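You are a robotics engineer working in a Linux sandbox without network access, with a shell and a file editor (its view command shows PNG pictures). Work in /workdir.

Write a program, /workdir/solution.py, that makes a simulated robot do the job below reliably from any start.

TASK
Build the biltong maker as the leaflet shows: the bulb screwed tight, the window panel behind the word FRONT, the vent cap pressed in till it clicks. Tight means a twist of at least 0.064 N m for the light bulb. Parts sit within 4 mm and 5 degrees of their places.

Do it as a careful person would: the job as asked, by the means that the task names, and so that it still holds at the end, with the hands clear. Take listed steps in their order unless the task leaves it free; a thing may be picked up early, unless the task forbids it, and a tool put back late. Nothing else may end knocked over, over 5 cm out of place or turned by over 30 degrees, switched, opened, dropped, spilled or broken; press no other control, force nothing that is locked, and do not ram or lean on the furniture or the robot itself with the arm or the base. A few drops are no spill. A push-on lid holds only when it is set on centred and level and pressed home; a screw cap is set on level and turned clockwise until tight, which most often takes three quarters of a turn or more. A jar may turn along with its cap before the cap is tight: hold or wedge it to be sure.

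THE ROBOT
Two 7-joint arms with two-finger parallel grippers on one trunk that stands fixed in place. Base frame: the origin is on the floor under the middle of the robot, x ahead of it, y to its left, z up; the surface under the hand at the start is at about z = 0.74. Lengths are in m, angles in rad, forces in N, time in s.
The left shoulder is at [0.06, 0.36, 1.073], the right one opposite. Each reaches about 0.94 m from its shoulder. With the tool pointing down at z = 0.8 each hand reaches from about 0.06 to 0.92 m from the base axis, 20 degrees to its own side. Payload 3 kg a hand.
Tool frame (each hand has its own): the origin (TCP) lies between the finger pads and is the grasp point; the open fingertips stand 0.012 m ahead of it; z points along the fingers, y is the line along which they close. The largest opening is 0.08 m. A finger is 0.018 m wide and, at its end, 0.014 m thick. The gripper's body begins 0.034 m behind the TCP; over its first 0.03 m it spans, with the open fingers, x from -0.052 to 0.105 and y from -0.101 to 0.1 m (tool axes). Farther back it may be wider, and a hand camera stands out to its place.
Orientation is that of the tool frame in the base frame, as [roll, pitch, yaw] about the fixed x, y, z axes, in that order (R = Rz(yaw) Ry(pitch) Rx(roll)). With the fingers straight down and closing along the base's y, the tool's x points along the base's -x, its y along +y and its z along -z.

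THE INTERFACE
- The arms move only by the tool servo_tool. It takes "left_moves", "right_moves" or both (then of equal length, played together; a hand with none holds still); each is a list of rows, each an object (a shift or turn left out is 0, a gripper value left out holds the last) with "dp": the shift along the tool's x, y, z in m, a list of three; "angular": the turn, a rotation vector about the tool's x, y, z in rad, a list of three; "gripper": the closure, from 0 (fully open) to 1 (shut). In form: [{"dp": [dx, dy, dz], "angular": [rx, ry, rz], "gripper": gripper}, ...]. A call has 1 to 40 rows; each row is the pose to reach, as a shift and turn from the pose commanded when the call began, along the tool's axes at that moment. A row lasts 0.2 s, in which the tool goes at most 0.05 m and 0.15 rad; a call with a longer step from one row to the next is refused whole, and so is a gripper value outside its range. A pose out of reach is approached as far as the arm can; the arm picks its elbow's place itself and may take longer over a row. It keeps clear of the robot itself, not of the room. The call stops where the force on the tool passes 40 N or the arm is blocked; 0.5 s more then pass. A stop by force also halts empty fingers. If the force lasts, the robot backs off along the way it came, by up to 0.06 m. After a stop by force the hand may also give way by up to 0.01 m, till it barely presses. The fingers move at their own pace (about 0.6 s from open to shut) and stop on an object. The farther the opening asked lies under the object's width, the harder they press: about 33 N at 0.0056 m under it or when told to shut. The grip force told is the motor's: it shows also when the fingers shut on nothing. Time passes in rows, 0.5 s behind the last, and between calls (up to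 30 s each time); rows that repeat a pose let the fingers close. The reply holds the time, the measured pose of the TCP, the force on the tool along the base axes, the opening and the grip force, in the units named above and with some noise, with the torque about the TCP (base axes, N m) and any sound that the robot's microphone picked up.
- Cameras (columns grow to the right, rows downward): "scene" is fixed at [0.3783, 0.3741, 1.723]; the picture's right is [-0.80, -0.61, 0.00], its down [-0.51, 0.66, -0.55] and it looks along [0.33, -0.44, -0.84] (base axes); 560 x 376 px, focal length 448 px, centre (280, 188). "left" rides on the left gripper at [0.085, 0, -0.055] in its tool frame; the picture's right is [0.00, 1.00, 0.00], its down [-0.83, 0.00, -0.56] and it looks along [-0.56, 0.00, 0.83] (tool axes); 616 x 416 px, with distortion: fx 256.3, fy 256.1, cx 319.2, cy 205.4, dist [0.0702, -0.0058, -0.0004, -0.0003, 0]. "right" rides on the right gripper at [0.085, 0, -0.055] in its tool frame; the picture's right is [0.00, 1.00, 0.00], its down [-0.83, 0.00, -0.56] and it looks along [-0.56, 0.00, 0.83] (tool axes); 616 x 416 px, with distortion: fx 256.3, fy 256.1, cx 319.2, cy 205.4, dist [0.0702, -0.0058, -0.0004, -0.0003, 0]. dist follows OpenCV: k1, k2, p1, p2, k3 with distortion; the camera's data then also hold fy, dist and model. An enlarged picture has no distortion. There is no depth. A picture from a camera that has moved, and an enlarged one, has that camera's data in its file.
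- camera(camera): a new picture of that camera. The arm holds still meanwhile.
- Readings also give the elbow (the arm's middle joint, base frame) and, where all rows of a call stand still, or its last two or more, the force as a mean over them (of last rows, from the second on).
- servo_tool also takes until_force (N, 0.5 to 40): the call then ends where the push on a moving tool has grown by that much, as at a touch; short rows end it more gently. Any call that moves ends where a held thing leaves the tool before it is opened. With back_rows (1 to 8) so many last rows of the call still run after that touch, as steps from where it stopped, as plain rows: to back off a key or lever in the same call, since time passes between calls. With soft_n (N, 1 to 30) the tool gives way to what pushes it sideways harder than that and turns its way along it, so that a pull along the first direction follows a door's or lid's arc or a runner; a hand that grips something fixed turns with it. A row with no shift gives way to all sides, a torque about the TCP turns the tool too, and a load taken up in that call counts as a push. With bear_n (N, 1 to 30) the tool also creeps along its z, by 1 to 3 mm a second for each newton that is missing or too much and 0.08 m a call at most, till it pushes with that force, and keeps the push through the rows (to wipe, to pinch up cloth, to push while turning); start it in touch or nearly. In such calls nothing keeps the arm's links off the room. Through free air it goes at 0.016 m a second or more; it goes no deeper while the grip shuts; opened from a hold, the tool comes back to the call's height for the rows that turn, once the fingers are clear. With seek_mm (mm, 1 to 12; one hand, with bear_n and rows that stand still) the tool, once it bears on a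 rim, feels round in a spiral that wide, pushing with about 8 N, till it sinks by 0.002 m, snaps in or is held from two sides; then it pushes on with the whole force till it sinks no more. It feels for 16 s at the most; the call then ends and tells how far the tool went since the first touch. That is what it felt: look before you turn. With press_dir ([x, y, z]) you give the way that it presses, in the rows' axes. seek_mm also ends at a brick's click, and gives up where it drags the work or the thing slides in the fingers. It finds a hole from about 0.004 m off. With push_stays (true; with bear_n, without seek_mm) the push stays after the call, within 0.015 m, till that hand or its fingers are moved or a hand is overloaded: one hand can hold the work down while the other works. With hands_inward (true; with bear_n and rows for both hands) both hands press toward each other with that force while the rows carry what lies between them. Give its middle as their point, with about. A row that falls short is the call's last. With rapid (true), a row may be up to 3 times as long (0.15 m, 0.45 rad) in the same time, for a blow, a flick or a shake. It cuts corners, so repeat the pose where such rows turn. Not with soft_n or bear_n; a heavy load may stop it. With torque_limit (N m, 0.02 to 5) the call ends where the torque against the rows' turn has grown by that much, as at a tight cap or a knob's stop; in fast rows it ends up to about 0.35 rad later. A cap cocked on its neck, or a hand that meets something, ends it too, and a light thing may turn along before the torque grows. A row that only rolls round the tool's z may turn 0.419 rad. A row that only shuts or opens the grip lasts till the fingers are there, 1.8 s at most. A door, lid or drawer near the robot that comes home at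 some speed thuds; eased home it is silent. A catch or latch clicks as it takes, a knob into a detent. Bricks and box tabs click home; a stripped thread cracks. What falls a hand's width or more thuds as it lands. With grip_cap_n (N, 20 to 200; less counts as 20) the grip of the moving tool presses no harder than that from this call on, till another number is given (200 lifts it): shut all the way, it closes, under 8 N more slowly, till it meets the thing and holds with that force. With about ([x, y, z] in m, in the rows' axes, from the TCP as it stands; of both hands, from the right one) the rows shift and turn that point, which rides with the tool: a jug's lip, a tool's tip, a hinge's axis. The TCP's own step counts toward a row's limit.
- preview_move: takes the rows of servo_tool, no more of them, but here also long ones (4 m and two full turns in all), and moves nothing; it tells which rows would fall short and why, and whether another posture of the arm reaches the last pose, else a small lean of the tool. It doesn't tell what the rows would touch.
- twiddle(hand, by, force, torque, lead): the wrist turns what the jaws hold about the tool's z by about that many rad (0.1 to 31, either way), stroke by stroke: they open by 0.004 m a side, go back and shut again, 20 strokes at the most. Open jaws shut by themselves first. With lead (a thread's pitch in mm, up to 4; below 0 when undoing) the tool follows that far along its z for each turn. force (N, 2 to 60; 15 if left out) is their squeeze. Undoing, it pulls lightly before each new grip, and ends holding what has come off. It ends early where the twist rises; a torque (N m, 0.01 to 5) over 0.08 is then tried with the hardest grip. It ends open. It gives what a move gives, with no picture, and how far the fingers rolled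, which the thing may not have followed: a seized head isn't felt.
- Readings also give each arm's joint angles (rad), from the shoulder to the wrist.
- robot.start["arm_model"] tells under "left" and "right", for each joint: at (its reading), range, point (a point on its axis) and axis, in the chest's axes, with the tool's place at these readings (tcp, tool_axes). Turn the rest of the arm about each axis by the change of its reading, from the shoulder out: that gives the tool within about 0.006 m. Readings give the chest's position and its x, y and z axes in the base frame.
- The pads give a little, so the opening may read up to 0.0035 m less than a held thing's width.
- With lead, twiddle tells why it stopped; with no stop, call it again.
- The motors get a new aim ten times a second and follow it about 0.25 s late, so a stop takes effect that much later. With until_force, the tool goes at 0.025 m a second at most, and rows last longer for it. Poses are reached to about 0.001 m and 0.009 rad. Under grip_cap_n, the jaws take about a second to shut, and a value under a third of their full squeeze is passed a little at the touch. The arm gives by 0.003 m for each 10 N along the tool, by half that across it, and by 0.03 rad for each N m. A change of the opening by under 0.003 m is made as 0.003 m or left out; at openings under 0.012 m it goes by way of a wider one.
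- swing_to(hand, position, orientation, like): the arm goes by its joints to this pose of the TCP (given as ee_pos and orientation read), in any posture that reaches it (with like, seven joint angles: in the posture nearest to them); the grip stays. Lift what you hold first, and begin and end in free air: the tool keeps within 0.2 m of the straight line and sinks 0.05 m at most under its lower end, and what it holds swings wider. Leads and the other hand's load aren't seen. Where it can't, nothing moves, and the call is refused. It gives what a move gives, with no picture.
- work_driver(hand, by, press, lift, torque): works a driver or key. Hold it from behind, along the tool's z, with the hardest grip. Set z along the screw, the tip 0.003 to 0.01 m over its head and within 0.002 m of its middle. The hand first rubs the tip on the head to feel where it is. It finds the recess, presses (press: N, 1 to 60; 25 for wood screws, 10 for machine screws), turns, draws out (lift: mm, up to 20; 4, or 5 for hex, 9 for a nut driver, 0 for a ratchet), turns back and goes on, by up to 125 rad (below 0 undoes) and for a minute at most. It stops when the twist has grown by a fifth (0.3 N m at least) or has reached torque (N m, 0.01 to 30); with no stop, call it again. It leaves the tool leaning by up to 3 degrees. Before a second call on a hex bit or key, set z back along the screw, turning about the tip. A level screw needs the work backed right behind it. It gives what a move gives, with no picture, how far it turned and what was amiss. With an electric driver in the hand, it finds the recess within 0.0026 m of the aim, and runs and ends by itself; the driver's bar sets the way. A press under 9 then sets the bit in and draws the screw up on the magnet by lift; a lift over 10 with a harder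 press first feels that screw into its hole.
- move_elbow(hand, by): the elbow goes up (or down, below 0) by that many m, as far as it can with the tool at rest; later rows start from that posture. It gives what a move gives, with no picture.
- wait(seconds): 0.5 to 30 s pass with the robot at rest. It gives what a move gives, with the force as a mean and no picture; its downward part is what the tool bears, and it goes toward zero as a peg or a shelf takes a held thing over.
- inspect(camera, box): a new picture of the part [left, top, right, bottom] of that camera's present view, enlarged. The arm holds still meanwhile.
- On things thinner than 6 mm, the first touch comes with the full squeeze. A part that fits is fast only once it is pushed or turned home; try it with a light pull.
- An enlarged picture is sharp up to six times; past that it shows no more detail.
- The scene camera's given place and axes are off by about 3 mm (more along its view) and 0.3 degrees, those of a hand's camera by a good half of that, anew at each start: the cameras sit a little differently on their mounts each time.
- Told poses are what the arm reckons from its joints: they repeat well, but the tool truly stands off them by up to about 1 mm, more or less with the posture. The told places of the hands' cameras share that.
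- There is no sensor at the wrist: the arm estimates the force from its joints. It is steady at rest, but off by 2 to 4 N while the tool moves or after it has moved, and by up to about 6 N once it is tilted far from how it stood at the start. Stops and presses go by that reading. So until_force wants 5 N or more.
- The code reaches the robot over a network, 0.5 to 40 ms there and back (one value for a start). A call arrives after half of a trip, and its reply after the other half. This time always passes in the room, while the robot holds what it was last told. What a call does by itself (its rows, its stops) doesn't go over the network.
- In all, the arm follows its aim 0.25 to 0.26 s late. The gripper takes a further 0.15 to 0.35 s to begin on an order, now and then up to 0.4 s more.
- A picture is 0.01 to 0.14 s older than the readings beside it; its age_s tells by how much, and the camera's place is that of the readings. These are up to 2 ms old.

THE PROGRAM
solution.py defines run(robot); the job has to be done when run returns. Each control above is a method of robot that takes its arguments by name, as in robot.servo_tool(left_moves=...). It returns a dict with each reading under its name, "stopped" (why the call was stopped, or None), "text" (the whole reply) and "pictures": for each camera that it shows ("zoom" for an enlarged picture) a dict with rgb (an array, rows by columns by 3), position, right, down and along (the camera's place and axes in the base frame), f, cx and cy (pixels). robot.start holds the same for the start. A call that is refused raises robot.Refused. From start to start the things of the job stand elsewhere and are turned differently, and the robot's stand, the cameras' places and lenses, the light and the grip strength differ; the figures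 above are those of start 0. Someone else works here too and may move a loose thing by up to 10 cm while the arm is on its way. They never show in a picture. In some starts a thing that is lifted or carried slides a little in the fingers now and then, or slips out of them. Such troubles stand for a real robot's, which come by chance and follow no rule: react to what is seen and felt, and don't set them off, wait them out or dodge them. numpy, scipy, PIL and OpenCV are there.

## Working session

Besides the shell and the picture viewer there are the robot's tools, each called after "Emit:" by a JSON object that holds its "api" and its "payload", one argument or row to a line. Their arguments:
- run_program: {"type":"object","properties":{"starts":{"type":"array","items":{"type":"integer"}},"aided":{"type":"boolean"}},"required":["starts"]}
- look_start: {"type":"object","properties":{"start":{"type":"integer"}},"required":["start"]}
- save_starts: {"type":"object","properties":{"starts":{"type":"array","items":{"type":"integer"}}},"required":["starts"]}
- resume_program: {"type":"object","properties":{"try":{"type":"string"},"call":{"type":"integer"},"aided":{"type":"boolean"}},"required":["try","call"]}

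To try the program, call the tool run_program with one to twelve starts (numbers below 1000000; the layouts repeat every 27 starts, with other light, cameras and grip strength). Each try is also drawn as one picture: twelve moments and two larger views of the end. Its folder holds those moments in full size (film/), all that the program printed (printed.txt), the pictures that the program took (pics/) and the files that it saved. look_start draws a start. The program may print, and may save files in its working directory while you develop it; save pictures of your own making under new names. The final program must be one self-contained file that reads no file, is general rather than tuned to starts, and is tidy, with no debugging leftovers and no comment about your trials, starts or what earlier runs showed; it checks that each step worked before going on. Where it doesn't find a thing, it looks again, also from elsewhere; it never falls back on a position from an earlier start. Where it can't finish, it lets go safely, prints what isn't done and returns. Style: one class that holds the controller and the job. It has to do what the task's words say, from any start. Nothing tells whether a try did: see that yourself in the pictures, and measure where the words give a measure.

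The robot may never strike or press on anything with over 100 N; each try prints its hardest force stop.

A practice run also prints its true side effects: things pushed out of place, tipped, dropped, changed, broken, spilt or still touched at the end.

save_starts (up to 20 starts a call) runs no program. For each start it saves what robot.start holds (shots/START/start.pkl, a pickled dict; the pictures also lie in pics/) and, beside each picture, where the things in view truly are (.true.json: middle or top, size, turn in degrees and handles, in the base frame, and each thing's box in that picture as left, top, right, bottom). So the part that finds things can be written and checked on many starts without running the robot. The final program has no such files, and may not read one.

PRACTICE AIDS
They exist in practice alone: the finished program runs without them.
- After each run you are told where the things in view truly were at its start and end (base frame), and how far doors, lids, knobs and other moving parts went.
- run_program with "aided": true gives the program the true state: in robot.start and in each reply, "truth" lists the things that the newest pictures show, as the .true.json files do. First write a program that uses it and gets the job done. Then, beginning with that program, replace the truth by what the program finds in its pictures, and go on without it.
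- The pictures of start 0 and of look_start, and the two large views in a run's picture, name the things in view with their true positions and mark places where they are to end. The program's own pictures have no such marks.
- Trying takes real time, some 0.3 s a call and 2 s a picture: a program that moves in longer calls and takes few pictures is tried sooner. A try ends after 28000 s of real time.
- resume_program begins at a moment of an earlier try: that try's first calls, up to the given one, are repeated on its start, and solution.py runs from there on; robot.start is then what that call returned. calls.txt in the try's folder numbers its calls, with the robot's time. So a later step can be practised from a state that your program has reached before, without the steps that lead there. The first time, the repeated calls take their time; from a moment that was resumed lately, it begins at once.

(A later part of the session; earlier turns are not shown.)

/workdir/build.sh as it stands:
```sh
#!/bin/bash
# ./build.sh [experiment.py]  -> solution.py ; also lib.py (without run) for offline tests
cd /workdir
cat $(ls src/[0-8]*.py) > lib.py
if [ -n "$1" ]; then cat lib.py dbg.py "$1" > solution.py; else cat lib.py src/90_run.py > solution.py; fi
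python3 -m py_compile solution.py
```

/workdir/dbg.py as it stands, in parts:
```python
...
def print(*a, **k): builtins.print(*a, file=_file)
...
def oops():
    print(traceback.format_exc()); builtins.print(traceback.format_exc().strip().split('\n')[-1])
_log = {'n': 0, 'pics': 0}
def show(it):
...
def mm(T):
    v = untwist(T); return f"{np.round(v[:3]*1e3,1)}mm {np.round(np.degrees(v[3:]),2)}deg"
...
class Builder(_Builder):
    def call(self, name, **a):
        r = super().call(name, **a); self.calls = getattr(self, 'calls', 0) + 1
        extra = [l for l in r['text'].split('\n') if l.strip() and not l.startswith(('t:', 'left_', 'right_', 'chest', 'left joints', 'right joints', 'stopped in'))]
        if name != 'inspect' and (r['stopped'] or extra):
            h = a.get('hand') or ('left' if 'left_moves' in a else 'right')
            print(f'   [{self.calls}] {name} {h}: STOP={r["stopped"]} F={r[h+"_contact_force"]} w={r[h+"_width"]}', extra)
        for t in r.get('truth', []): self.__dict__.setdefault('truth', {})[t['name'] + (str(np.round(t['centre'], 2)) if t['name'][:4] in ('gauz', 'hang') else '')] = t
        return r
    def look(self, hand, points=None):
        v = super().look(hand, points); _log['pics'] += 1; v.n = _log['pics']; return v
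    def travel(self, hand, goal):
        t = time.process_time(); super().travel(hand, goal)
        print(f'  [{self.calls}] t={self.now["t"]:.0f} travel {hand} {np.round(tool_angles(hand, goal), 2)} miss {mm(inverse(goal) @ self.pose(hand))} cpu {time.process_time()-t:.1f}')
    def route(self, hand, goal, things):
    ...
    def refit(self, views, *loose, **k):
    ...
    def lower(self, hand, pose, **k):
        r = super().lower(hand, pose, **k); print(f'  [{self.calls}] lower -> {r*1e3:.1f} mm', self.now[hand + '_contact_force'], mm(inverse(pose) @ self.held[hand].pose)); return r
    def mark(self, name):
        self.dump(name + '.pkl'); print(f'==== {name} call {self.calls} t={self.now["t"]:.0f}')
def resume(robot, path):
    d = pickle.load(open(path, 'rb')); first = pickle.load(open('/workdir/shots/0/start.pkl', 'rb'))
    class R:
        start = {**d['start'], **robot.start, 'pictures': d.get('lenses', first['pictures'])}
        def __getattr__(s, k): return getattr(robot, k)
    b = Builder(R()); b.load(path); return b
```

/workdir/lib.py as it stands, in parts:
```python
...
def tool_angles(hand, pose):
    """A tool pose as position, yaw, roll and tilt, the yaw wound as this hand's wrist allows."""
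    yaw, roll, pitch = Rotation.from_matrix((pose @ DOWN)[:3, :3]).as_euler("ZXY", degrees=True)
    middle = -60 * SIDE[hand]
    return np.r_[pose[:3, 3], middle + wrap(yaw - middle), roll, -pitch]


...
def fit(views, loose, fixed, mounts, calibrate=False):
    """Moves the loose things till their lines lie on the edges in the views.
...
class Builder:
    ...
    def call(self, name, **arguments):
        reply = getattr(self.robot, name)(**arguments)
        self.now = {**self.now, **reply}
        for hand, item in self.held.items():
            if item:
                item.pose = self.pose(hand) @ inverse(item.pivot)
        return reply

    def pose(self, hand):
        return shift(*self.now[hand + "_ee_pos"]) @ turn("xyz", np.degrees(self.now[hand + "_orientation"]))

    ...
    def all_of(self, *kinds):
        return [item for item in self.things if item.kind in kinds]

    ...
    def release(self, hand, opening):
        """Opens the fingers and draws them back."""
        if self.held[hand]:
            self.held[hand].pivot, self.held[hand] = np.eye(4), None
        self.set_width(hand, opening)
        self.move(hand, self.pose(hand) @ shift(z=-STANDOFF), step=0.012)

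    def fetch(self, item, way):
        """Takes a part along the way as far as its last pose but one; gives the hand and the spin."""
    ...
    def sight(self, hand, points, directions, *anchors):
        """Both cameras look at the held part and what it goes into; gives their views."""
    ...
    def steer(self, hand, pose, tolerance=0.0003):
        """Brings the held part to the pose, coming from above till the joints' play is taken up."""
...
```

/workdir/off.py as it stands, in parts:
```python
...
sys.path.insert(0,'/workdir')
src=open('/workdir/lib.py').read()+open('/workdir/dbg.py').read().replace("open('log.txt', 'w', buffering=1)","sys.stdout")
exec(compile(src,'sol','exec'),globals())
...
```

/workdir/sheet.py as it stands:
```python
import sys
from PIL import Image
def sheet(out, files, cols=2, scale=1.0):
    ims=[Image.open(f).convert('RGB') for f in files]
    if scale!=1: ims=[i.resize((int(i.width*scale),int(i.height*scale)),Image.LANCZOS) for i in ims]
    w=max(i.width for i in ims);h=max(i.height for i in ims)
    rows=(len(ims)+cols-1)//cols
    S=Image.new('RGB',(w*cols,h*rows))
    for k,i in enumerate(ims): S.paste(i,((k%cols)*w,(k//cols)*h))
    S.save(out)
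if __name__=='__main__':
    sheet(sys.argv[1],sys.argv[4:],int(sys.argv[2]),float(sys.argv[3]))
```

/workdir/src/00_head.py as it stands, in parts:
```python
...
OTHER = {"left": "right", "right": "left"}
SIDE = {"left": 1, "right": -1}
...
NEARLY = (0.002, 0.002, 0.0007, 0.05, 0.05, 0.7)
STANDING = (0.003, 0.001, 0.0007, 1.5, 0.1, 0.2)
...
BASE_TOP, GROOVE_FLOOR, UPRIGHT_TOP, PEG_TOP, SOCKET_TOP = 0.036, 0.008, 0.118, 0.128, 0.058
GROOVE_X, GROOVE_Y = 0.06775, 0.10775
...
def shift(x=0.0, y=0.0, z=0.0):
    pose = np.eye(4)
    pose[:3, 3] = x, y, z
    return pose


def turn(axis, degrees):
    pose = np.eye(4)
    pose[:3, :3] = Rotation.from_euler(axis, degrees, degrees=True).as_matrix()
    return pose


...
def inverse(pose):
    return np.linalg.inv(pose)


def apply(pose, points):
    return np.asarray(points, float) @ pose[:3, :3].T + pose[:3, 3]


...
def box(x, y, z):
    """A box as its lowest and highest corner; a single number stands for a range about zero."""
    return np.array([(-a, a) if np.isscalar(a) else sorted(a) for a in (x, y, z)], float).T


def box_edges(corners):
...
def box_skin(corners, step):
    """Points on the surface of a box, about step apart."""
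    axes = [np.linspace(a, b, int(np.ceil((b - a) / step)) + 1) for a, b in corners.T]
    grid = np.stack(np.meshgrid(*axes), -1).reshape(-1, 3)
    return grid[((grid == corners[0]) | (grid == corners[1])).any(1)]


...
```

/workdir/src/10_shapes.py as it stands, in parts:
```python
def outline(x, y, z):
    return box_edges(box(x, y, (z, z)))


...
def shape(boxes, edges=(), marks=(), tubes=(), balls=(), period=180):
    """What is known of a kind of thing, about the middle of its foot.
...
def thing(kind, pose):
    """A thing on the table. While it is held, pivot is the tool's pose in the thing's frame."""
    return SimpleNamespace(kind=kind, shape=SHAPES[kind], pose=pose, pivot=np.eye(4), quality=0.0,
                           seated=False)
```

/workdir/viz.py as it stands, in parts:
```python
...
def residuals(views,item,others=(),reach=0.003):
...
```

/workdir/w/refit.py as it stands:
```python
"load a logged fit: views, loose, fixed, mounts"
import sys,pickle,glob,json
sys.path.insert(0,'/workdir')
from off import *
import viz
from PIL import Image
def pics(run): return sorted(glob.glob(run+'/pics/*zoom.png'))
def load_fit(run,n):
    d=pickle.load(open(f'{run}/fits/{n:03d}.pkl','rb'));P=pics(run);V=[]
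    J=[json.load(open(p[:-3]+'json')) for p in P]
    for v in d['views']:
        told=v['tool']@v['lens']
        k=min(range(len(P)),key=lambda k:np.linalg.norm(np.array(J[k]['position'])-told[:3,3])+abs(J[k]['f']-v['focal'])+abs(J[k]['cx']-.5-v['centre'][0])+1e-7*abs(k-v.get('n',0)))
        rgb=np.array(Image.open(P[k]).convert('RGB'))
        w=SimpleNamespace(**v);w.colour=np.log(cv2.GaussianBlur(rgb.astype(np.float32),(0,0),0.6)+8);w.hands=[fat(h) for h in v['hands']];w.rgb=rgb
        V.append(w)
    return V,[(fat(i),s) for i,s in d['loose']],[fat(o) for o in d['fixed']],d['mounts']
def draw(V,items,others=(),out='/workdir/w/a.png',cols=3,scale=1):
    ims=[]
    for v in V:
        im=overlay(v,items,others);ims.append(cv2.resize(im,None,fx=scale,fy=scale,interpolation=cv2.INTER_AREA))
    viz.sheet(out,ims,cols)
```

Emit:
{"api": "resume_program", "payload": {
  "try": "012_start27",
  "call": 25
}}

```text
start 27: the program ran to its end; ended at 183 s after 24 calls; force stops 0; side effects: none; picture: runs/014_start27/film.png
truly, at the start (base frame, m): back panel middle [0.799, 0.269, 0.866], turned -7.0 degrees; window panel middle [0.787, 0.166, 0.866], turned -7.0 degrees; gauze panel middle [0.794, 0.223, 0.865], turned -7.0 degrees; gauze panel middle [0.782, 0.12, 0.865], turned -7.0 degrees; drip pan middle [0.536, -0.468, 0.749], turned -83.0 degrees; hanging rod middle [0.489, -0.103, 0.76], turned -97.0 degrees; hanging rod middle [0.523, -0.107, 0.76], turned -97.0 degrees; hanging rod middle [0.558, -0.112, 0.76], turned -97.0 degrees; vented lid middle [0.708, -0.428, 0.758], turned -87.0 degrees; light bulb middle [0.594, 0.094, 0.78], turned -79.0 degrees; vent cap middle [0.551, -0.305, 0.752], turned -87.0 degrees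; bulb stand middle [0.594, 0.094, 0.752], turned -79.0 degrees; panel holder middle [0.79, 0.188, 0.758], turned -97.0 degrees; grooved base middle [0.695, -0.12, 0.804], turned -90.0 degrees; rod rest middle [0.523, -0.107, 0.75], turned -97.0 degrees
truly, at the end (base frame, m): back panel middle [0.799, 0.269, 0.866], turned -7.0 degrees; window panel middle [0.787, 0.166, 0.866], turned -7.0 degrees; gauze panel middle [0.794, 0.223, 0.865], turned -7.0 degrees; gauze panel middle [0.782, 0.12, 0.865], turned -7.0 degrees; drip pan middle [0.536, -0.468, 0.749], turned -83.0 degrees; hanging rod middle [0.489, -0.103, 0.76], turned -97.0 degrees; hanging rod middle [0.523, -0.107, 0.76], turned -97.0 degrees; hanging rod middle [0.558, -0.112, 0.76], turned -97.0 degrees; vented lid middle [0.708, -0.428, 0.758], turned -87.0 degrees; light bulb middle [0.695, -0.12, 0.815], turned -71.0 degrees; vent cap middle [0.551, -0.305, 0.752], turned -87.0 degrees; grooved base middle [0.695, -0.12, 0.804], turned -90.0 degrees; rod rest middle [0.523, -0.107, 0.75], turned -97.0 degrees; bulb stand middle [0.594, 0.094, 0.752], turned -79.0 degrees; panel holder middle [0.79, 0.188, 0.758], turned -97.0 degrees; leaflet middle [0.981, -0.335, 0.873], turned -96.0 degrees
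```

```bash
cd /workdir && cat $(ls -d runs/* | tail -1)/log.txt | cut -c1-420
```

```text
PLAN bulb cost 0.00 right [0, 0, 58, 0, 0, 0] spin 0 cpu 0.2
  [27] t=52 travel right [ 0.59  0.09  0.87 -0.   -0.   -0.  ] miss [-1.2 -0.2  0.3]mm [ 0.02 -0.17  0.03]deg cpu 0.1
  [28] fit1 bulb [0.5945 0.0937 0.7443] ypr [-0.  0. -0.] q 0.73 moved [ 0.2 -0.4  0.3]mm [0. 0. 0.]deg
  [34] t=67 travel right [ 0.69 -0.12  0.95  0.16  0.02  0.04] miss [ 0.3 -0.1  0.7]mm [-0.31 -0.48  0.07]deg cpu 0.1
  [37] t=73 travel left [ 4.6e-01 -1.0e-02  9.8e-01 -2.5e+01  0.0e+00  2.9e+01] miss [ 0.5 -0.6  0.4]mm [0.03 0.29 0.01]deg cpu 0.0
  [39] t=79 travel left [  0.48  -0.2    0.93 -15.     0.    56.  ] miss [-0.7  1.3  0.2]mm [-0.01 -0.09 -0.26]deg cpu 0.1
  [40] fit2 bulb [ 0.694  -0.1206  0.8097] ypr [0.09 0.36 0.12] q 0.44 moved [-0.5 -0.2 -0.8]mm [0.09 0.07 0.  ]deg
  [40] fit2 base [ 0.6952 -0.12    0.7399] ypr [ 0.11 -0.03  0.01] q 0.42 moved [ 0.3 -0.1 -0.1]mm [-0.01  0.01 -0.06]deg
      steer [ 0.2  0.1 -0.5] [ 0.2  0.1 -0.5]
   [42] servo_tool right: STOP=stopped in row 9 (right hand): the force on the tool changed by as much as was asked; the commanded pose now lies on the row's line, as far along as the tool got F=[0.2, 0.9, 2.5] w=0.0432 []
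  [42] lower -> 7.2 mm [0.2, 0.9, 2.5] [ 0.2 -0.2  7.2]mm [-0.18 -0.13 -0.08]deg
==== bulb_in call 42 t=84
  [43] fit3 bulb [ 0.6955 -0.12    0.7871] ypr [ 0.02 -0.16 -0.17] q 0.47 moved [ 0.1  0.2 -0.1]mm [ 0.01 -0.01 -0.  ]deg
   [44] twiddle right: STOP=None F=[-0.8, 0.1, 0.5] w=0.0653 ['fingers rolled: 17.453', 'strokes: 7']
t: 153.0
left_ee_pos: [0.4812, -0.1971, 0.9288]
left_orientation: [-3.135, 0.979, 2.887]
left_contact_force: [-2.8, 0.2, -2.2]
left_mean force: [-2.8, 0.14, -2.15]
left_wrist_torque: [0.26, -0.08, 0.42]
left_width: 0.0799
left_finger_force: 0.0
left_joint angles: [1.998, 0.997, -1.131, 2.063, -0.112, -0.063, 1.258]
left_elbow: [0.01, 0.07, 1.215]
right_ee_pos: [0.6948, -0.1194, 0.8384]
right_orientation: [-3.14, -0.002, 1.379]
right_contact_force: [-0.8, 0.1, 0.5]
right_mean force: [-0.76, 0.17, 0.63]
right_wrist_torque: [0.12, 0.22, -0.21]
right_width: 0.0653
right_finger_force: 0.1
right_joint angles: [0.592, 0.712, -0.264, 1.677, 0.246, 0.787, 1.977]
right_elbow: [0.2929, -0.2291, 1.2601]
chest position: [0.0001, 0.0, 1.073]
chest axes: [[1.0, 0.0, 0.0], [0.0, 1.0, 0.0], [0.0, 0.0, 1.0]]
fingers rolled: 17.453
strokes: 7
  [45] fit4 bulb [ 0.6955 -0.1198  0.7795] ypr [ 0.02 -0.17 -0.22] q 0.44 moved [-0.   0.2 -7.6]mm [-0.05 -0.01 -0.  ]deg
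   [46] twiddle right: STOP=the twist at the wrist rose to the torque asked for F=[0.5, 0.9, -0.5] w=0.0653 ['fingers rolled: 1.117', 'strokes: 3', 'stopped: the twist at the wrist rose to the torque asked for']
t: 179.3
left_ee_pos: [0.4812, -0.1971, 0.9288]
left_orientation: [-3.135, 0.979, 2.887]
left_contact_force: [-1.8, -1.2, -2.0]
left_mean force: [-1.85, -1.19, -1.98]
left_wrist_torque: [0.33, -0.11, 0.38]
left_width: 0.0799
left_finger_force: 0.0
left_joint angles: [1.998, 0.997, -1.131, 2.063, -0.11, -0.063, 1.258]
left_elbow: [0.01, 0.07, 1.215]
right_ee_pos: [0.6947, -0.1198, 0.838]
right_orientation: [3.135, -0.004, -3.032]
right_contact_force: [0.5, 0.9, -0.5]
right_mean force: [0.5, 0.86, -0.55]
right_wrist_torque: [-0.15, 0.38, -0.11]
right_width: 0.0653
right_finger_force: 0.0
right_joint angles: [0.286, 0.693, 0.084, 1.682, -0.065, 0.77, 0.288]
right_elbow: [0.312, -0.278, 1.2639]
chest position: [0.0001, 0.0, 1.073]
chest axes: [[1.0, 0.0, 0.0], [0.0, 1.0, 0.0], [0.0, 0.0, 1.0]]
fingers rolled: 1.117
strokes: 3
stopped: the twist at the wrist rose to the torque asked for
  [47] fit5 bulb [ 0.6961 -0.1197  0.7787] ypr [ 0.02 -0.05 -0.22] q 0.52 moved [ 0.5  0.  -0.8]mm [-0.    0.12  0.  ]deg
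==== bulb call 49 t=183
```

```bash
cd /workdir && cat > e9.py <<'E'
def run(robot):
    b=resume(robot,'/workdir/runs/014_start27/bulb_in.pkl')
    b.held['right']=None
    bulb=b.all_of('bulb')[0]
    def tr():
        r=b.call('inspect',camera='left',box=[100,0,520,330])
        print([(t['name'],t['centre'],t['yaw']) for t in r['truth'] if t['name'] in('light bulb','grooved base')])
    try:
        tr()
        for tq in (0.07,0.07,0.1,0.15,0.2,0.3,0.5,0.8):
            r=b.call('twiddle',hand='right',by=6,force=15,torque=tq,lead=2.8)
            print(tq,r['t'],r['right_wrist_torque'],[k for k in r if not k.startswith(('left','right','chest'))])
            tr()
    except Exception: oops()
E
./build.sh e9.py
```

```text
(no output)
```

Emit:
{"api": "resume_program", "payload": {
  "try": "014_start27",
  "call": 44,
  "aided": true
}}

```text
start 27: the program ran to its end; ended at 301 s after 17 calls; force stops 0; side effects: none; picture: runs/015_start27/film.png
truly, at the start (base frame, m): back panel middle [0.799, 0.269, 0.866], turned -7.0 degrees; window panel middle [0.787, 0.166, 0.866], turned -7.0 degrees; gauze panel middle [0.794, 0.223, 0.865], turned -7.0 degrees; gauze panel middle [0.782, 0.12, 0.865], turned -7.0 degrees; drip pan middle [0.536, -0.468, 0.749], turned -83.0 degrees; hanging rod middle [0.489, -0.103, 0.76], turned -97.0 degrees; hanging rod middle [0.523, -0.107, 0.76], turned -97.0 degrees; hanging rod middle [0.558, -0.112, 0.76], turned -97.0 degrees; vented lid middle [0.708, -0.428, 0.758], turned -87.0 degrees; light bulb middle [0.594, 0.094, 0.78], turned -79.0 degrees; vent cap middle [0.551, -0.305, 0.752], turned -87.0 degrees; bulb stand middle [0.594, 0.094, 0.752], turned -79.0 degrees; panel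 holder middle [0.79, 0.188, 0.758], turned -97.0 degrees; grooved base middle [0.695, -0.12, 0.804], turned -90.0 degrees; rod rest middle [0.523, -0.107, 0.75], turned -97.0 degrees
truly, at the end (base frame, m): back panel middle [0.799, 0.269, 0.866], turned -7.0 degrees; window panel middle [0.787, 0.166, 0.866], turned -7.0 degrees; gauze panel middle [0.794, 0.223, 0.865], turned -7.0 degrees; gauze panel middle [0.782, 0.12, 0.865], turned -7.0 degrees; drip pan middle [0.536, -0.468, 0.749], turned -83.0 degrees; hanging rod middle [0.489, -0.103, 0.76], turned -97.0 degrees; hanging rod middle [0.523, -0.107, 0.76], turned -97.0 degrees; hanging rod middle [0.558, -0.112, 0.76], turned -97.0 degrees; vented lid middle [0.708, -0.428, 0.758], turned -87.0 degrees; light bulb middle [0.684, -0.118, 0.815], turned -86.0 degrees; vent cap middle [0.551, -0.305, 0.752], turned -87.0 degrees; grooved base middle [0.684, -0.118, 0.804], turned -98.0 degrees; rod rest middle [0.523, -0.107, 0.75], turned -97.0 degrees; bulb stand middle [0.594, 0.094, 0.752], turned -79.0 degrees; panel holder middle [0.79, 0.188, 0.758], turned -97.0 degrees; leaflet middle [0.981, -0.335, 0.873], turned -96.0 degrees
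```

```bash
cd /workdir && cat $(ls -d runs/* | tail -1)/log.txt | cut -c1-420
```

```text
[('light bulb', [0.695, -0.12, 0.816], 1.0), ('grooved base', [0.695, -0.12, 0.804], -90.0)]
   [44] twiddle right: STOP=the twist at the wrist rose to the torque asked for F=[-0.4, -0.2, 0.0] w=0.0653 ['fingers rolled: 1.117', 'strokes: 3', 'stopped: the twist at the wrist rose to the torque asked for']
0.07 179.2 [0.09, 0.09, -0.03] ['stopped', 'text', 't', 'fingers rolled', 'strokes', 'truth', 'pictures']
[('light bulb', [0.695, -0.12, 0.815], -65.0), ('grooved base', [0.695, -0.12, 0.804], -90.0)]
   [46] twiddle right: STOP=the twist at the wrist rose to the torque asked for F=[-0.6, 0.7, -0.3] w=0.0653 ['fingers rolled: 0.017', 'strokes: 2', 'stopped: the twist at the wrist rose to the torque asked for']
0.07 193.6 [-0.03, -0.12, -0.03] ['stopped', 'text', 't', 'fingers rolled', 'strokes', 'truth', 'pictures']
[('light bulb', [0.695, -0.12, 0.815], -68.0), ('grooved base', [0.695, -0.12, 0.804], -90.0)]
   [48] twiddle right: STOP=the twist at the wrist rose to the torque asked for F=[-0.2, 0.2, 0.7] w=0.0653 ['fingers rolled: 0.035', 'strokes: 2', 'stopped: the twist at the wrist rose to the torque asked for']
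0.1 207.9 [-0.15, -0.06, -0.04] ['stopped', 'text', 't', 'fingers rolled', 'strokes', 'truth', 'pictures']
[('light bulb', [0.695, -0.12, 0.815], -73.0), ('grooved base', [0.695, -0.12, 0.804], -90.0)]
   [50] twiddle right: STOP=the twist at the wrist rose to the torque asked for F=[0.4, 1.5, 0.1] w=0.066 ['fingers rolled: 0.035', 'strokes: 2', 'stopped: the twist at the wrist rose to the torque asked for']
0.15 222.3 [-0.04, 0.03, -0.07] ['stopped', 'text', 't', 'fingers rolled', 'strokes', 'truth', 'pictures']
[('light bulb', [0.695, -0.12, 0.815], -76.0), ('grooved base', [0.695, -0.12, 0.804], -90.0)]
   [52] twiddle right: STOP=the twist at the wrist rose to the torque asked for F=[0.2, 0.5, 0.1] w=0.0653 ['fingers rolled: 0.017', 'strokes: 2', 'stopped: the twist at the wrist rose to the torque asked for']
0.2 236.2 [-0.23, 0.25, -0.2] ['stopped', 'text', 't', 'fingers rolled', 'strokes', 'truth', 'pictures']
[('light bulb', [0.695, -0.12, 0.815], -76.0), ('grooved base', [0.695, -0.12, 0.804], -90.0)]
   [54] twiddle right: STOP=the twist at the wrist rose to the torque asked for F=[-0.1, 1.0, 0.6] w=0.0653 ['fingers rolled: 0.14', 'strokes: 2', 'stopped: the twist at the wrist rose to the torque asked for']
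0.3 250.8 [-0.02, 0.04, -0.15] ['stopped', 'text', 't', 'fingers rolled', 'strokes', 'truth', 'pictures']
[('light bulb', [0.695, -0.12, 0.815], -76.0), ('grooved base', [0.695, -0.12, 0.804], -90.0)]
   [56] twiddle right: STOP=the twist at the wrist rose to the torque asked for F=[-0.1, -0.2, -0.2] w=0.066 ['fingers rolled: 0.157', 'strokes: 2', 'stopped: the twist at the wrist rose to the torque asked for']
0.5 265.6 [-0.03, -0.15, -0.07] ['stopped', 'text', 't', 'fingers rolled', 'strokes', 'truth', 'pictures']
[('light bulb', [0.695, -0.12, 0.815], -76.0), ('grooved base', [0.695, -0.12, 0.804], -90.0)]
   [58] twiddle right: STOP=None F=[0.1, 0.0, -0.7] w=0.0647 ['fingers rolled: 6.004', 'strokes: 3']
0.8 301.3 [-0.01, -0.06, 0.04] ['stopped', 'text', 't', 'fingers rolled', 'strokes', 'truth', 'pictures']
[('light bulb', [0.684, -0.118, 0.815], -86.0), ('grooved base', [0.684, -0.118, 0.804], -98.0)]
```

```bash
cd /workdir && cat > src/60_job.py <<'E'

    # The job

    def seat(self, x=0.0, y=0.0, z=0.0, yaw=0.0):
        return self.base.pose @ shift(x, y, z) @ turn("z", yaw)

    def screw_bulb(self, bulb):
        hand, spin = self.fetch(bulb, [self.seat(z=SOCKET_TOP + z) for z in (0.09, 0.012, -0.019)])
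        points = apply(self.seat(z=SOCKET_TOP), [(0, 0, 0), (0, 0, 0.015)])
        self.sight(hand, points, [(-25, 25), (25, 35)], (self.base, NEARLY))
        self.steer(hand, self.seat(z=SOCKET_TOP + 0.004) @ spin, 0.0006)
        self.lower(hand, self.seat(z=SOCKET_TOP - 0.019) @ spin)
        self.held[hand], bulb.pivot = None, np.eye(4)
        for _ in range(4):
            if self.call("twiddle", hand=hand, by=25, torque=0.18, lead=2.8)["stopped"]:
                break
        bulb.pose, bulb.seated = self.seat(z=SOCKET_TOP - 0.019), True
        self.release(hand, 0.06)

    def lay_pan(self, pan):
        hand, spin = self.fetch(pan, [self.seat(z=UPRIGHT_TOP + z) for z in (0.05, 0.018, 0)])
        points = apply(self.seat(z=PEG_TOP), box_skin(box(0.055, 0.066, (0, 0)), 1))
        side = -SIDE[OTHER[hand]]
        self.sight(hand, points, [(side * 90, 50), (side * 30, 45)], (self.base, NEARLY))
        self.steer(hand, self.seat(z=PEG_TOP + 0.004) @ spin, 0.0007)
        self.lower(hand, self.seat(z=UPRIGHT_TOP) @ spin)
        pan.seated = True
        self.release(hand, 0.02)
        self.refit([self.look(OTHER[hand], apply(pan.pose, pan.shape.skin))], (pan, STANDING), (self.base, NEARLY))

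    def stand_wide(self, panel):
        end = 1 if panel.kind == "back" else -1
        lean = 15 * (end * self.base.pose[0, 0] > 0)

        def place(out=0.0, up=0.0, share=0.0):
            return self.seat(end * GROOVE_X, 0, GROOVE_FLOOR, -90 * end) @ shift(0, out, up) @ turn("x", lean * share)

        way = [place(0.025, 0.15, 1), place(0.012, 0.09, 0.55), place(0.003, 0.045), place(0, 0.036), place()]
        hand, spin = self.fetch(panel, way)
        side = -SIDE[OTHER[hand]]
        points = apply(place(), [(x, 0, z) for x in (-0.11, 0, 0.11) for z in (0.03, 0.045)])
        points = points[np.argsort(side * points[:, 1])][:4]
        self.sight(hand, points, [(side * 45, 30), (side * 90, 40)], (self.base, NEARLY))
        for offset in (0, 0.0008, -0.0008):
            self.steer(hand, place(offset, 0.031) @ spin)
            if self.lower(hand, place() @ spin) < 0.004:
                break
        panel.seated = True
        self.release(hand, 0.03)
        view = self.look(OTHER[hand], apply(panel.pose, panel.shape.skin))
        self.refit([view], (panel, STANDING), (self.base, NEARLY))
E
cat > e8.py <<'E'
def run(robot):
    b=resume(robot,'/workdir/runs/014_start27/bulb.pkl')
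    for t in b.things: t.seated=t.kind=='bulb'
    try:
        b.lay_pan(b.all_of('pan')[0]); b.mark('pan')
        b.stand_wide(b.all_of('back')[0]); b.mark('back')
        b.stand_wide(b.all_of('window')[0]); b.mark('window')
    except Exception: oops()
E
python3 - <<'E'
p='/workdir/dbg.py';s=open(p).read()
s=s.replace("print(f'  [{self.calls}] t={self.now[\"t\"]:.0f} travel {hand} {np.round(tool_angles(hand, goal), 2)} miss {mm(inverse(goal) @ self.pose(hand))} cpu {time.process_time()-t:.1f}')",
"print(f'  [{self.calls}] t={self.now[\"t\"]:.0f} travel {hand} {np.round(tool_angles(hand, goal), 2)}')")
s=s.replace("_log = {","np.set_printoptions(suppress=True, linewidth=200)\n_log = {")
s=s.replace("STOP={r[\"stopped\"]} F","STOP={str(r[\"stopped\"])[:75]} F")
open(p,'w').write(s)
E
./build.sh e8.py
```

```text
(no output)
```

Emit:
{"api": "resume_program", "payload": {
  "try": "014_start27",
  "call": 49
}}

```text
start 27: the program ran to its end; ended at 363 s after 79 calls; force stops 0; side effects: none; picture: runs/016_start27/film.png
truly, at the start (base frame, m): back panel middle [0.799, 0.269, 0.866], turned -7.0 degrees; window panel middle [0.787, 0.166, 0.866], turned -7.0 degrees; gauze panel middle [0.794, 0.223, 0.865], turned -7.0 degrees; gauze panel middle [0.782, 0.12, 0.865], turned -7.0 degrees; drip pan middle [0.536, -0.468, 0.749], turned -83.0 degrees; hanging rod middle [0.489, -0.103, 0.76], turned -97.0 degrees; hanging rod middle [0.523, -0.107, 0.76], turned -97.0 degrees; hanging rod middle [0.558, -0.112, 0.76], turned -97.0 degrees; vented lid middle [0.708, -0.428, 0.758], turned -87.0 degrees; light bulb middle [0.594, 0.094, 0.78], turned -79.0 degrees; vent cap middle [0.551, -0.305, 0.752], turned -87.0 degrees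; bulb stand middle [0.594, 0.094, 0.752], turned -79.0 degrees; panel holder middle [0.79, 0.188, 0.758], turned -97.0 degrees; grooved base middle [0.695, -0.12, 0.804], turned -90.0 degrees; rod rest middle [0.523, -0.107, 0.75], turned -97.0 degrees
truly, at the end (base frame, m): back panel middle [0.759, -0.119, 0.87], turned -90.0 degrees; window panel middle [0.623, -0.12, 0.87], turned -90.0 degrees; gauze panel middle [0.794, 0.223, 0.865], turned -7.0 degrees; gauze panel middle [0.782, 0.12, 0.865], turned -7.0 degrees; drip pan middle [0.694, -0.118, 0.872], turned -90.0 degrees; hanging rod middle [0.489, -0.103, 0.76], turned -97.0 degrees; hanging rod middle [0.523, -0.107, 0.76], turned -97.0 degrees; hanging rod middle [0.558, -0.112, 0.76], turned -97.0 degrees; vented lid middle [0.708, -0.428, 0.758], turned -87.0 degrees; light bulb middle [0.695, -0.12, 0.815], turned -71.0 degrees; vent cap middle [0.551, -0.305, 0.752], turned -87.0 degrees; grooved base middle [0.695, -0.12, 0.804], turned -90.0 degrees; rod rest middle [0.523, -0.107, 0.75], turned -97.0 degrees; bulb stand middle [0.594, 0.094, 0.752], turned -79.0 degrees; leaflet middle [0.981, -0.335, 0.873], turned -96.0 degrees; panel holder middle [0.79, 0.188, 0.758], turned -97.0 degrees
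```

```bash
cd /workdir && cat $(ls -d runs/* | tail -1)/log.txt | cut -c1-220
```

```text
PLAN pan cost 0.00 right [-50, 0, 16, 90, 0, 0] spin 0 cpu 0.0
   route lack left 0.0089 [  0.48  -0.2    0.93 -14.9   -0.21  56.09] -> [ 0.52  0.33  1.22  0.    0.   -0.  ]
  [51] t=196 travel right [ 0.49 -0.48  0.83 96.73 -0.    0.  ]
  [52] fit1 pan [ 0.5363 -0.4694  0.74  ] ypr [6.73 0.   0.  ] q 0.66 moved [-0.9  0.8 -0.2]mm [0.   0.   0.01]deg
  [58] t=214 travel right [ 0.65 -0.12  0.92 90.11 -0.03  0.01]
  [61] t=220 travel left [  0.7    0.03   1.07 -90.     0.    32.  ]
  [63] t=222 travel left [  0.6    0.04   1.01 -60.     0.    29.  ]
  [64] fit2 pan [ 0.695  -0.1197  0.8722] ypr [0.59 0.33 0.13] q 0.55 moved [ 0.3 -0.1 -3.7]mm [0.3  0.12 0.32]deg
  [64] fit2 base [ 0.6945 -0.1201  0.7404] ypr [ 0.29 -0.01 -0.  ] q 0.44 moved [-0.7 -0.1  0.5]mm [-0.01  0.01  0.19]deg
      steer [-0.4 -0.4 -0.5] [ 0.2 -0.1  0.8]
   [66] servo_tool right: STOP=stopped in row 7 (right hand): the force on the tool changed by as much as  F=[-1.2, 0.9, -1.2] w=0.0026 []
  [66] lower -> 6.1 mm [-1.2, 0.9, -1.2] [ 0.1 -0.2  6. ]mm [-0.21  0.11 -0.16]deg
  [69] fit3 pan [ 0.6867 -0.1202  0.864 ] ypr [0.1  0.09 0.23] q 0.36 moved [-7.9  0.1 -0.5]mm [ 0.44  0.   -0.04]deg
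  [69] fit3 base [ 0.6953 -0.1211  0.7404] ypr [ 0.18 -0.01 -0.  ] q 0.42 moved [ 0.9 -1.  -0.1]mm [-0.    0.01 -0.12]deg
==== pan call 69 t=230
PLAN back cost 0.68 left [-95, 0, 219, 0, 0, 30] spin 0 cpu 0.2
  [70] t=233 travel left [ 0.67  0.29  1.03 -6.46 -1.64 29.96]
  [71] fit4 back [0.7988 0.2652 0.7478] ypr [-6.54  0.05 -1.65] q 0.54 moved [ 1.3 -0.2  0.1]mm [-0.01  0.01 -0.08]deg
  [79] t=257 travel left [  0.73  -0.03   1.11 -89.82  15.01  30.  ]
  [82] t=265 travel right [ 0.63 -0.31  0.92 45.    0.   29.  ]
  [84] t=268 travel right [  0.76  -0.31   0.89 130.    -0.    29.  ]
  [85] fit5 back [ 0.7628 -0.1211  0.7778] ypr [-89.84   0.33   0.08] q 0.55 moved [-1.4 -0.2 -6.7]mm [0.05 0.52 0.13]deg
  [85] fit5 base [ 0.6944 -0.1202  0.741 ] ypr [ 0.21 -0.01  0.  ] q 0.50 moved [-1.   0.9  0.6]mm [0.01 0.   0.04]deg
      steer [-1.7  1.1 -1.7] [-1.2  1.1 -0.4]
      steer [ 0.4  0.7 -0.2] [ 0.6  0.7 -0.1]
      steer [-0.3 -0.1  0.5] [-0.1 -0.1  0.6]
  [89] lower -> -2.1 mm [-2.3, 1.0, -2.4] [ 0.9  0.1 -1.6]mm [ 0.06 -0.31 -0.06]deg
  [92] fit6 back [ 0.7621 -0.1199  0.7474] ypr [-89.81  -0.3    1.57] q 0.37 moved [-1.  -0.1 -0. ]mm [ 1.51 -0.    0.04]deg
  [92] fit6 base [ 0.694  -0.1202  0.741 ] ypr [ 0.21 -0.01  0.01] q 0.52 moved [-0.4  0.   0.1]mm [ 0.  0. -0.]deg
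==== back call 92 t=282
PLAN window cost 0.05 left [-1, 0, 219, 0, 0, 0] spin 180 cpu 0.2
  [93] t=286 travel left [ 0.79  0.17  1.04 -6.64 -1.75 -0.05]
  [94] fit7 window [0.7863 0.1617 0.7478] ypr [-6.62  0.05 -1.55] q 0.39 moved [ 0.6 -0.  -0.1]mm [0.2  0.   0.03]deg
  [101] t=306 travel left [  0.6   -0.12   1.12 -89.79   0.01  -0.01]
  [104] t=313 travel right [ 0.54 -0.26  0.89 45.    0.   29.  ]
  [106] t=315 travel right [ 0.59 -0.29  0.89 75.    0.   29.  ]
  [107] fit8 window [ 0.6267 -0.1201  0.786 ] ypr [-89.79  -0.17   0.16] q 0.57 moved [-1.3  0.1  0.9]mm [-0.04  0.    0.14]deg
  [107] fit8 base [ 0.6948 -0.1197  0.7408] ypr [ 0.26 -0.    0.02] q 0.50 moved [ 0.8  0.6 -0.2]mm [0.01 0.   0.05]deg
      steer [ 0.2 -0.8 -0.8] [ 0.5 -0.8 -0.1]
      steer [-0.4  1.3 -0.6] [-0.1  1.3  0.9]
      steer [ 0.2 -0.4 -0.4] [ 0.5 -0.4  0.3]
      steer [-0.2 -0.9 -0.2] [ 0.1 -0.9  0.5]
      steer [-1.1  0.5 -0.3] [-0.9  0.5  0.6]
   [113] servo_tool left: STOP=stopped in row 14 (left hand): the force on the tool changed by as much as  F=[-0.4, -0.9, -1.0] w=0.0089 []
  [113] lower -> 4.2 mm [-0.4, -0.9, -1.0] [-0.6  0.4  4.2]mm [-0.01 -0.01  0.  ]deg
      steer [-0.4  0.4 -0.6] [-0.2  0.4  0. ]
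      steer [ 0.1  0.5 -0.4] [0.3 0.5 0.2]
      steer [-1.2 -0.4 -0.3] [-1.2 -0.4  0.4]
      steer [ 1.1 -0.5  0.4] [ 1.1 -0.5  0.5]
      steer [-1.3 -1.2 -0.7] [-0.9 -1.1  0.3]
   [119] servo_tool left: STOP=stopped in row 13 (left hand): the force on the tool changed by as much as  F=[-1.6, -1.3, -2.2] w=0.0089 []
  [119] lower -> 4.0 mm [-1.6, -1.3, -2.2] [-0.4  0.   4. ]mm [-0.14 -0.01 -0.06]deg
      steer [ 1.1  0.5 -0.8] [ 1.3  0.5 -0.1]
      steer [-1.2  0.4 -0.1] [-1.   0.4  0.4]
      steer [-0.4 -0.5  0.1] [-0.4 -0.5  0.2]
      steer [ 0.6 -0.7  0.2] [ 0.6 -0.7  0.9]
      steer [-1.5  0.6 -0.7] [ 0.5  0.7 -0.2]
   [125] servo_tool left: STOP=stopped in row 12 (left hand): the force on the tool changed by as much as  F=[-1.3, 1.3, -2.9] w=0.0089 []
  [125] lower -> 4.0 mm [-1.3, 1.3, -2.9] [-0.6 -0.5  4. ]mm [-0.25  0.05  0.12]deg
  [128] fit9 window [ 0.627  -0.1192  0.7528] ypr [-89.67   0.06   1.92] q 0.49 moved [-0.2  0.4  0. ]mm [ 2.17 -0.   -0.05]deg
  [128] fit9 base [ 0.6942 -0.1196  0.7407] ypr [ 0.3  -0.01  0.02] q 0.45 moved [-0.6  0.  -0.1]mm [ 0.   -0.01  0.04]deg
==== window call 128 t=363
```

```bash
cd /workdir && R=$(ls -d runs/* | tail -1) && python3 sheet.py w/a.png 1 0.9 $R/fits/00{2,5,8}.jpg
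```

```text
(no output)
```

View /workdir/w/a.png

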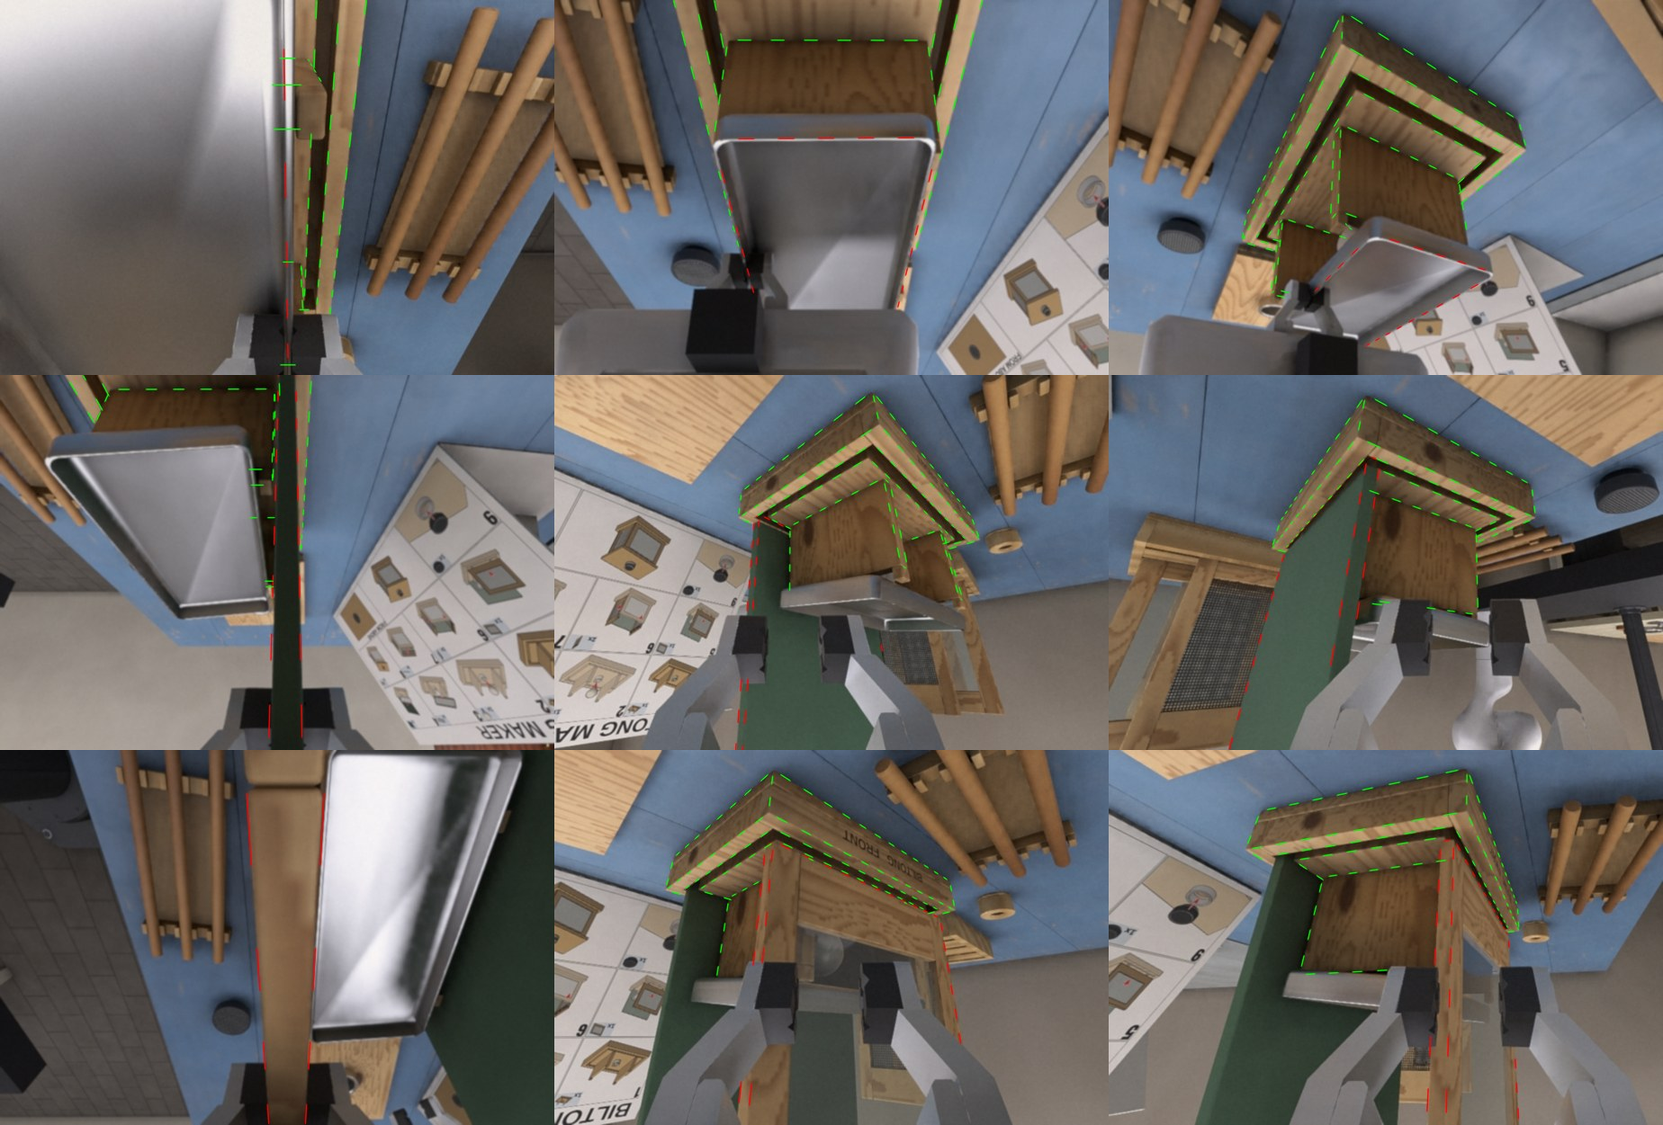

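```bash
cd /workdir && python3 sheet.py w/a.png 3 0.8 runs/008_start0/pics/{007,011,014,018}_zoom.png runs/006_start0/pics/{012,016}_zoom.png runs/005_start0/pics/{024,033}_zoom.png $(ls runs/016_start27/pics/*zoom.png | tail -1)
```

```text
(no output)
```

View /workdir/w/a.png

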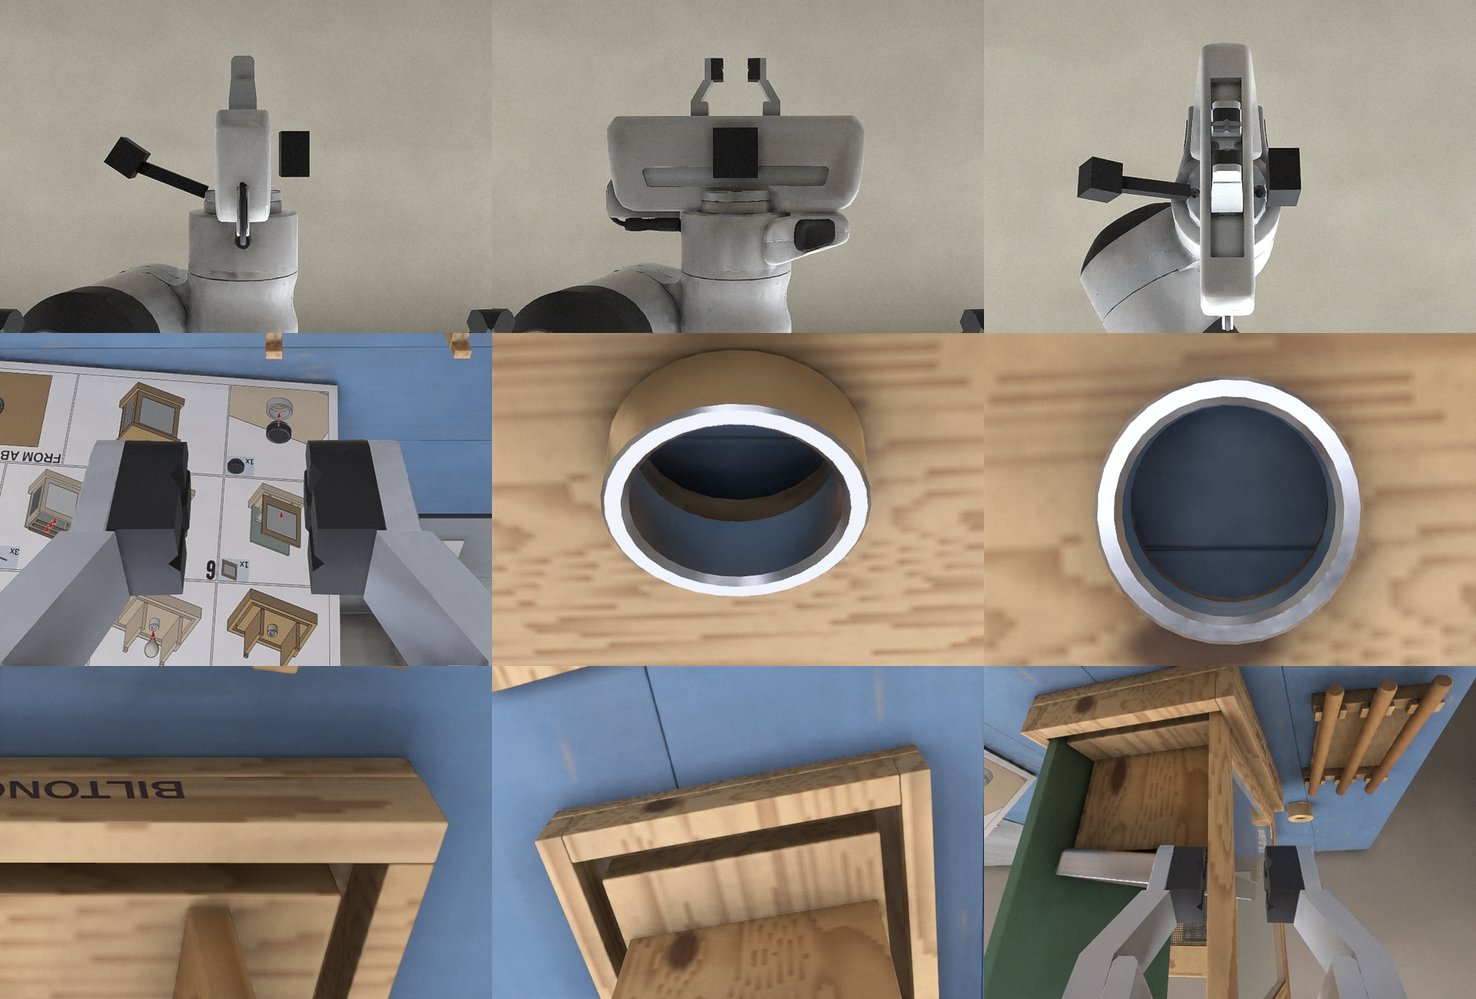

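```bash
cd /workdir && python3 sheet.py w/a.png 3 0.9 runs/006_start0/pics/{033,036,047}_zoom.png; cat > w/t6.py <<'E'
from refit import *
V,loose,fixed,mounts=load_fit('/workdir/runs/012_start27',1)
b=loose[0][0]
import itertools
E=[]
for side in(1,-1):
    ac=(side*0.0603,side*0.0721)
    E+=box_edges(box(0.059,ac,(BASE_TOP,0.123)))
    for end in(1,-1): E+=box_edges(box((end*0.052,end*0.059),ac,(0.123,0.128)))
for top in (0.118,0.123):
    E=[e for side in(1,-1) for e in outline(0.05,(side*0.0603,side*0.0721),top)]
    fit(V,loose,fixed,mounts)
    c=thing('base',b.pose);c.shape=shape(list(b.shape.boxes),E);c.shape.boxes=c.shape.boxes.copy()
    c.shape.boxes[:,1,2][np.isclose(c.shape.boxes[:,1,2],0.118)]=top
    print(top);viz.residuals(V[:6],c,[])
E
cd w; python3 t6.py
```

```text
0.118
('x', -0.0721, 0.118) n 24 shift [ 0.3  -0.81] mean|g| [0.92 0.43] cond 0.14
('x', -0.0603, 0.118) n 29 shift [-0.02 -1.79] mean|g| [0.89 0.45] cond 0.14
('x', 0.0603, 0.118) n 29 shift [-0.16 -0.41] mean|g| [0.9  0.42] cond 0.15
('x', 0.0721, 0.118) n 28 shift [-0.  -0.3] mean|g| [0.9  0.46] cond 0.17
('y', -0.05, 0.118) n 6 shift [-0.99  0.07] mean|g| [1.01 0.1 ] cond 0.01
('y', 0.05, 0.118) n 12 shift [0.89 0.17] mean|g| [0.76 0.61] cond 0.08
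0.123
('x', -0.0721, 0.123) n 14 shift [ 0.98 -1.76] mean|g| [0.95 0.38] cond 0.01
('x', -0.0603, 0.123) n 19 shift [ 0.38 -3.19] mean|g| [0.93 0.38] cond 0.09
('x', 0.0603, 0.123) n 22 shift [-1.9  0.1] mean|g| [0.93 0.38] cond 0.08
('x', 0.0721, 0.123) n 18 shift [-1.31 -1.54] mean|g| [0.92 0.42] cond 0.06
('y', -0.05, 0.123) n 8 shift [-0.27  0.8 ] mean|g| [1.02 0.16] cond 0.03
('y', 0.05, 0.123) n 9 shift [-1.57 -0.25] mean|g| [0.85 0.52] cond 0.04
```

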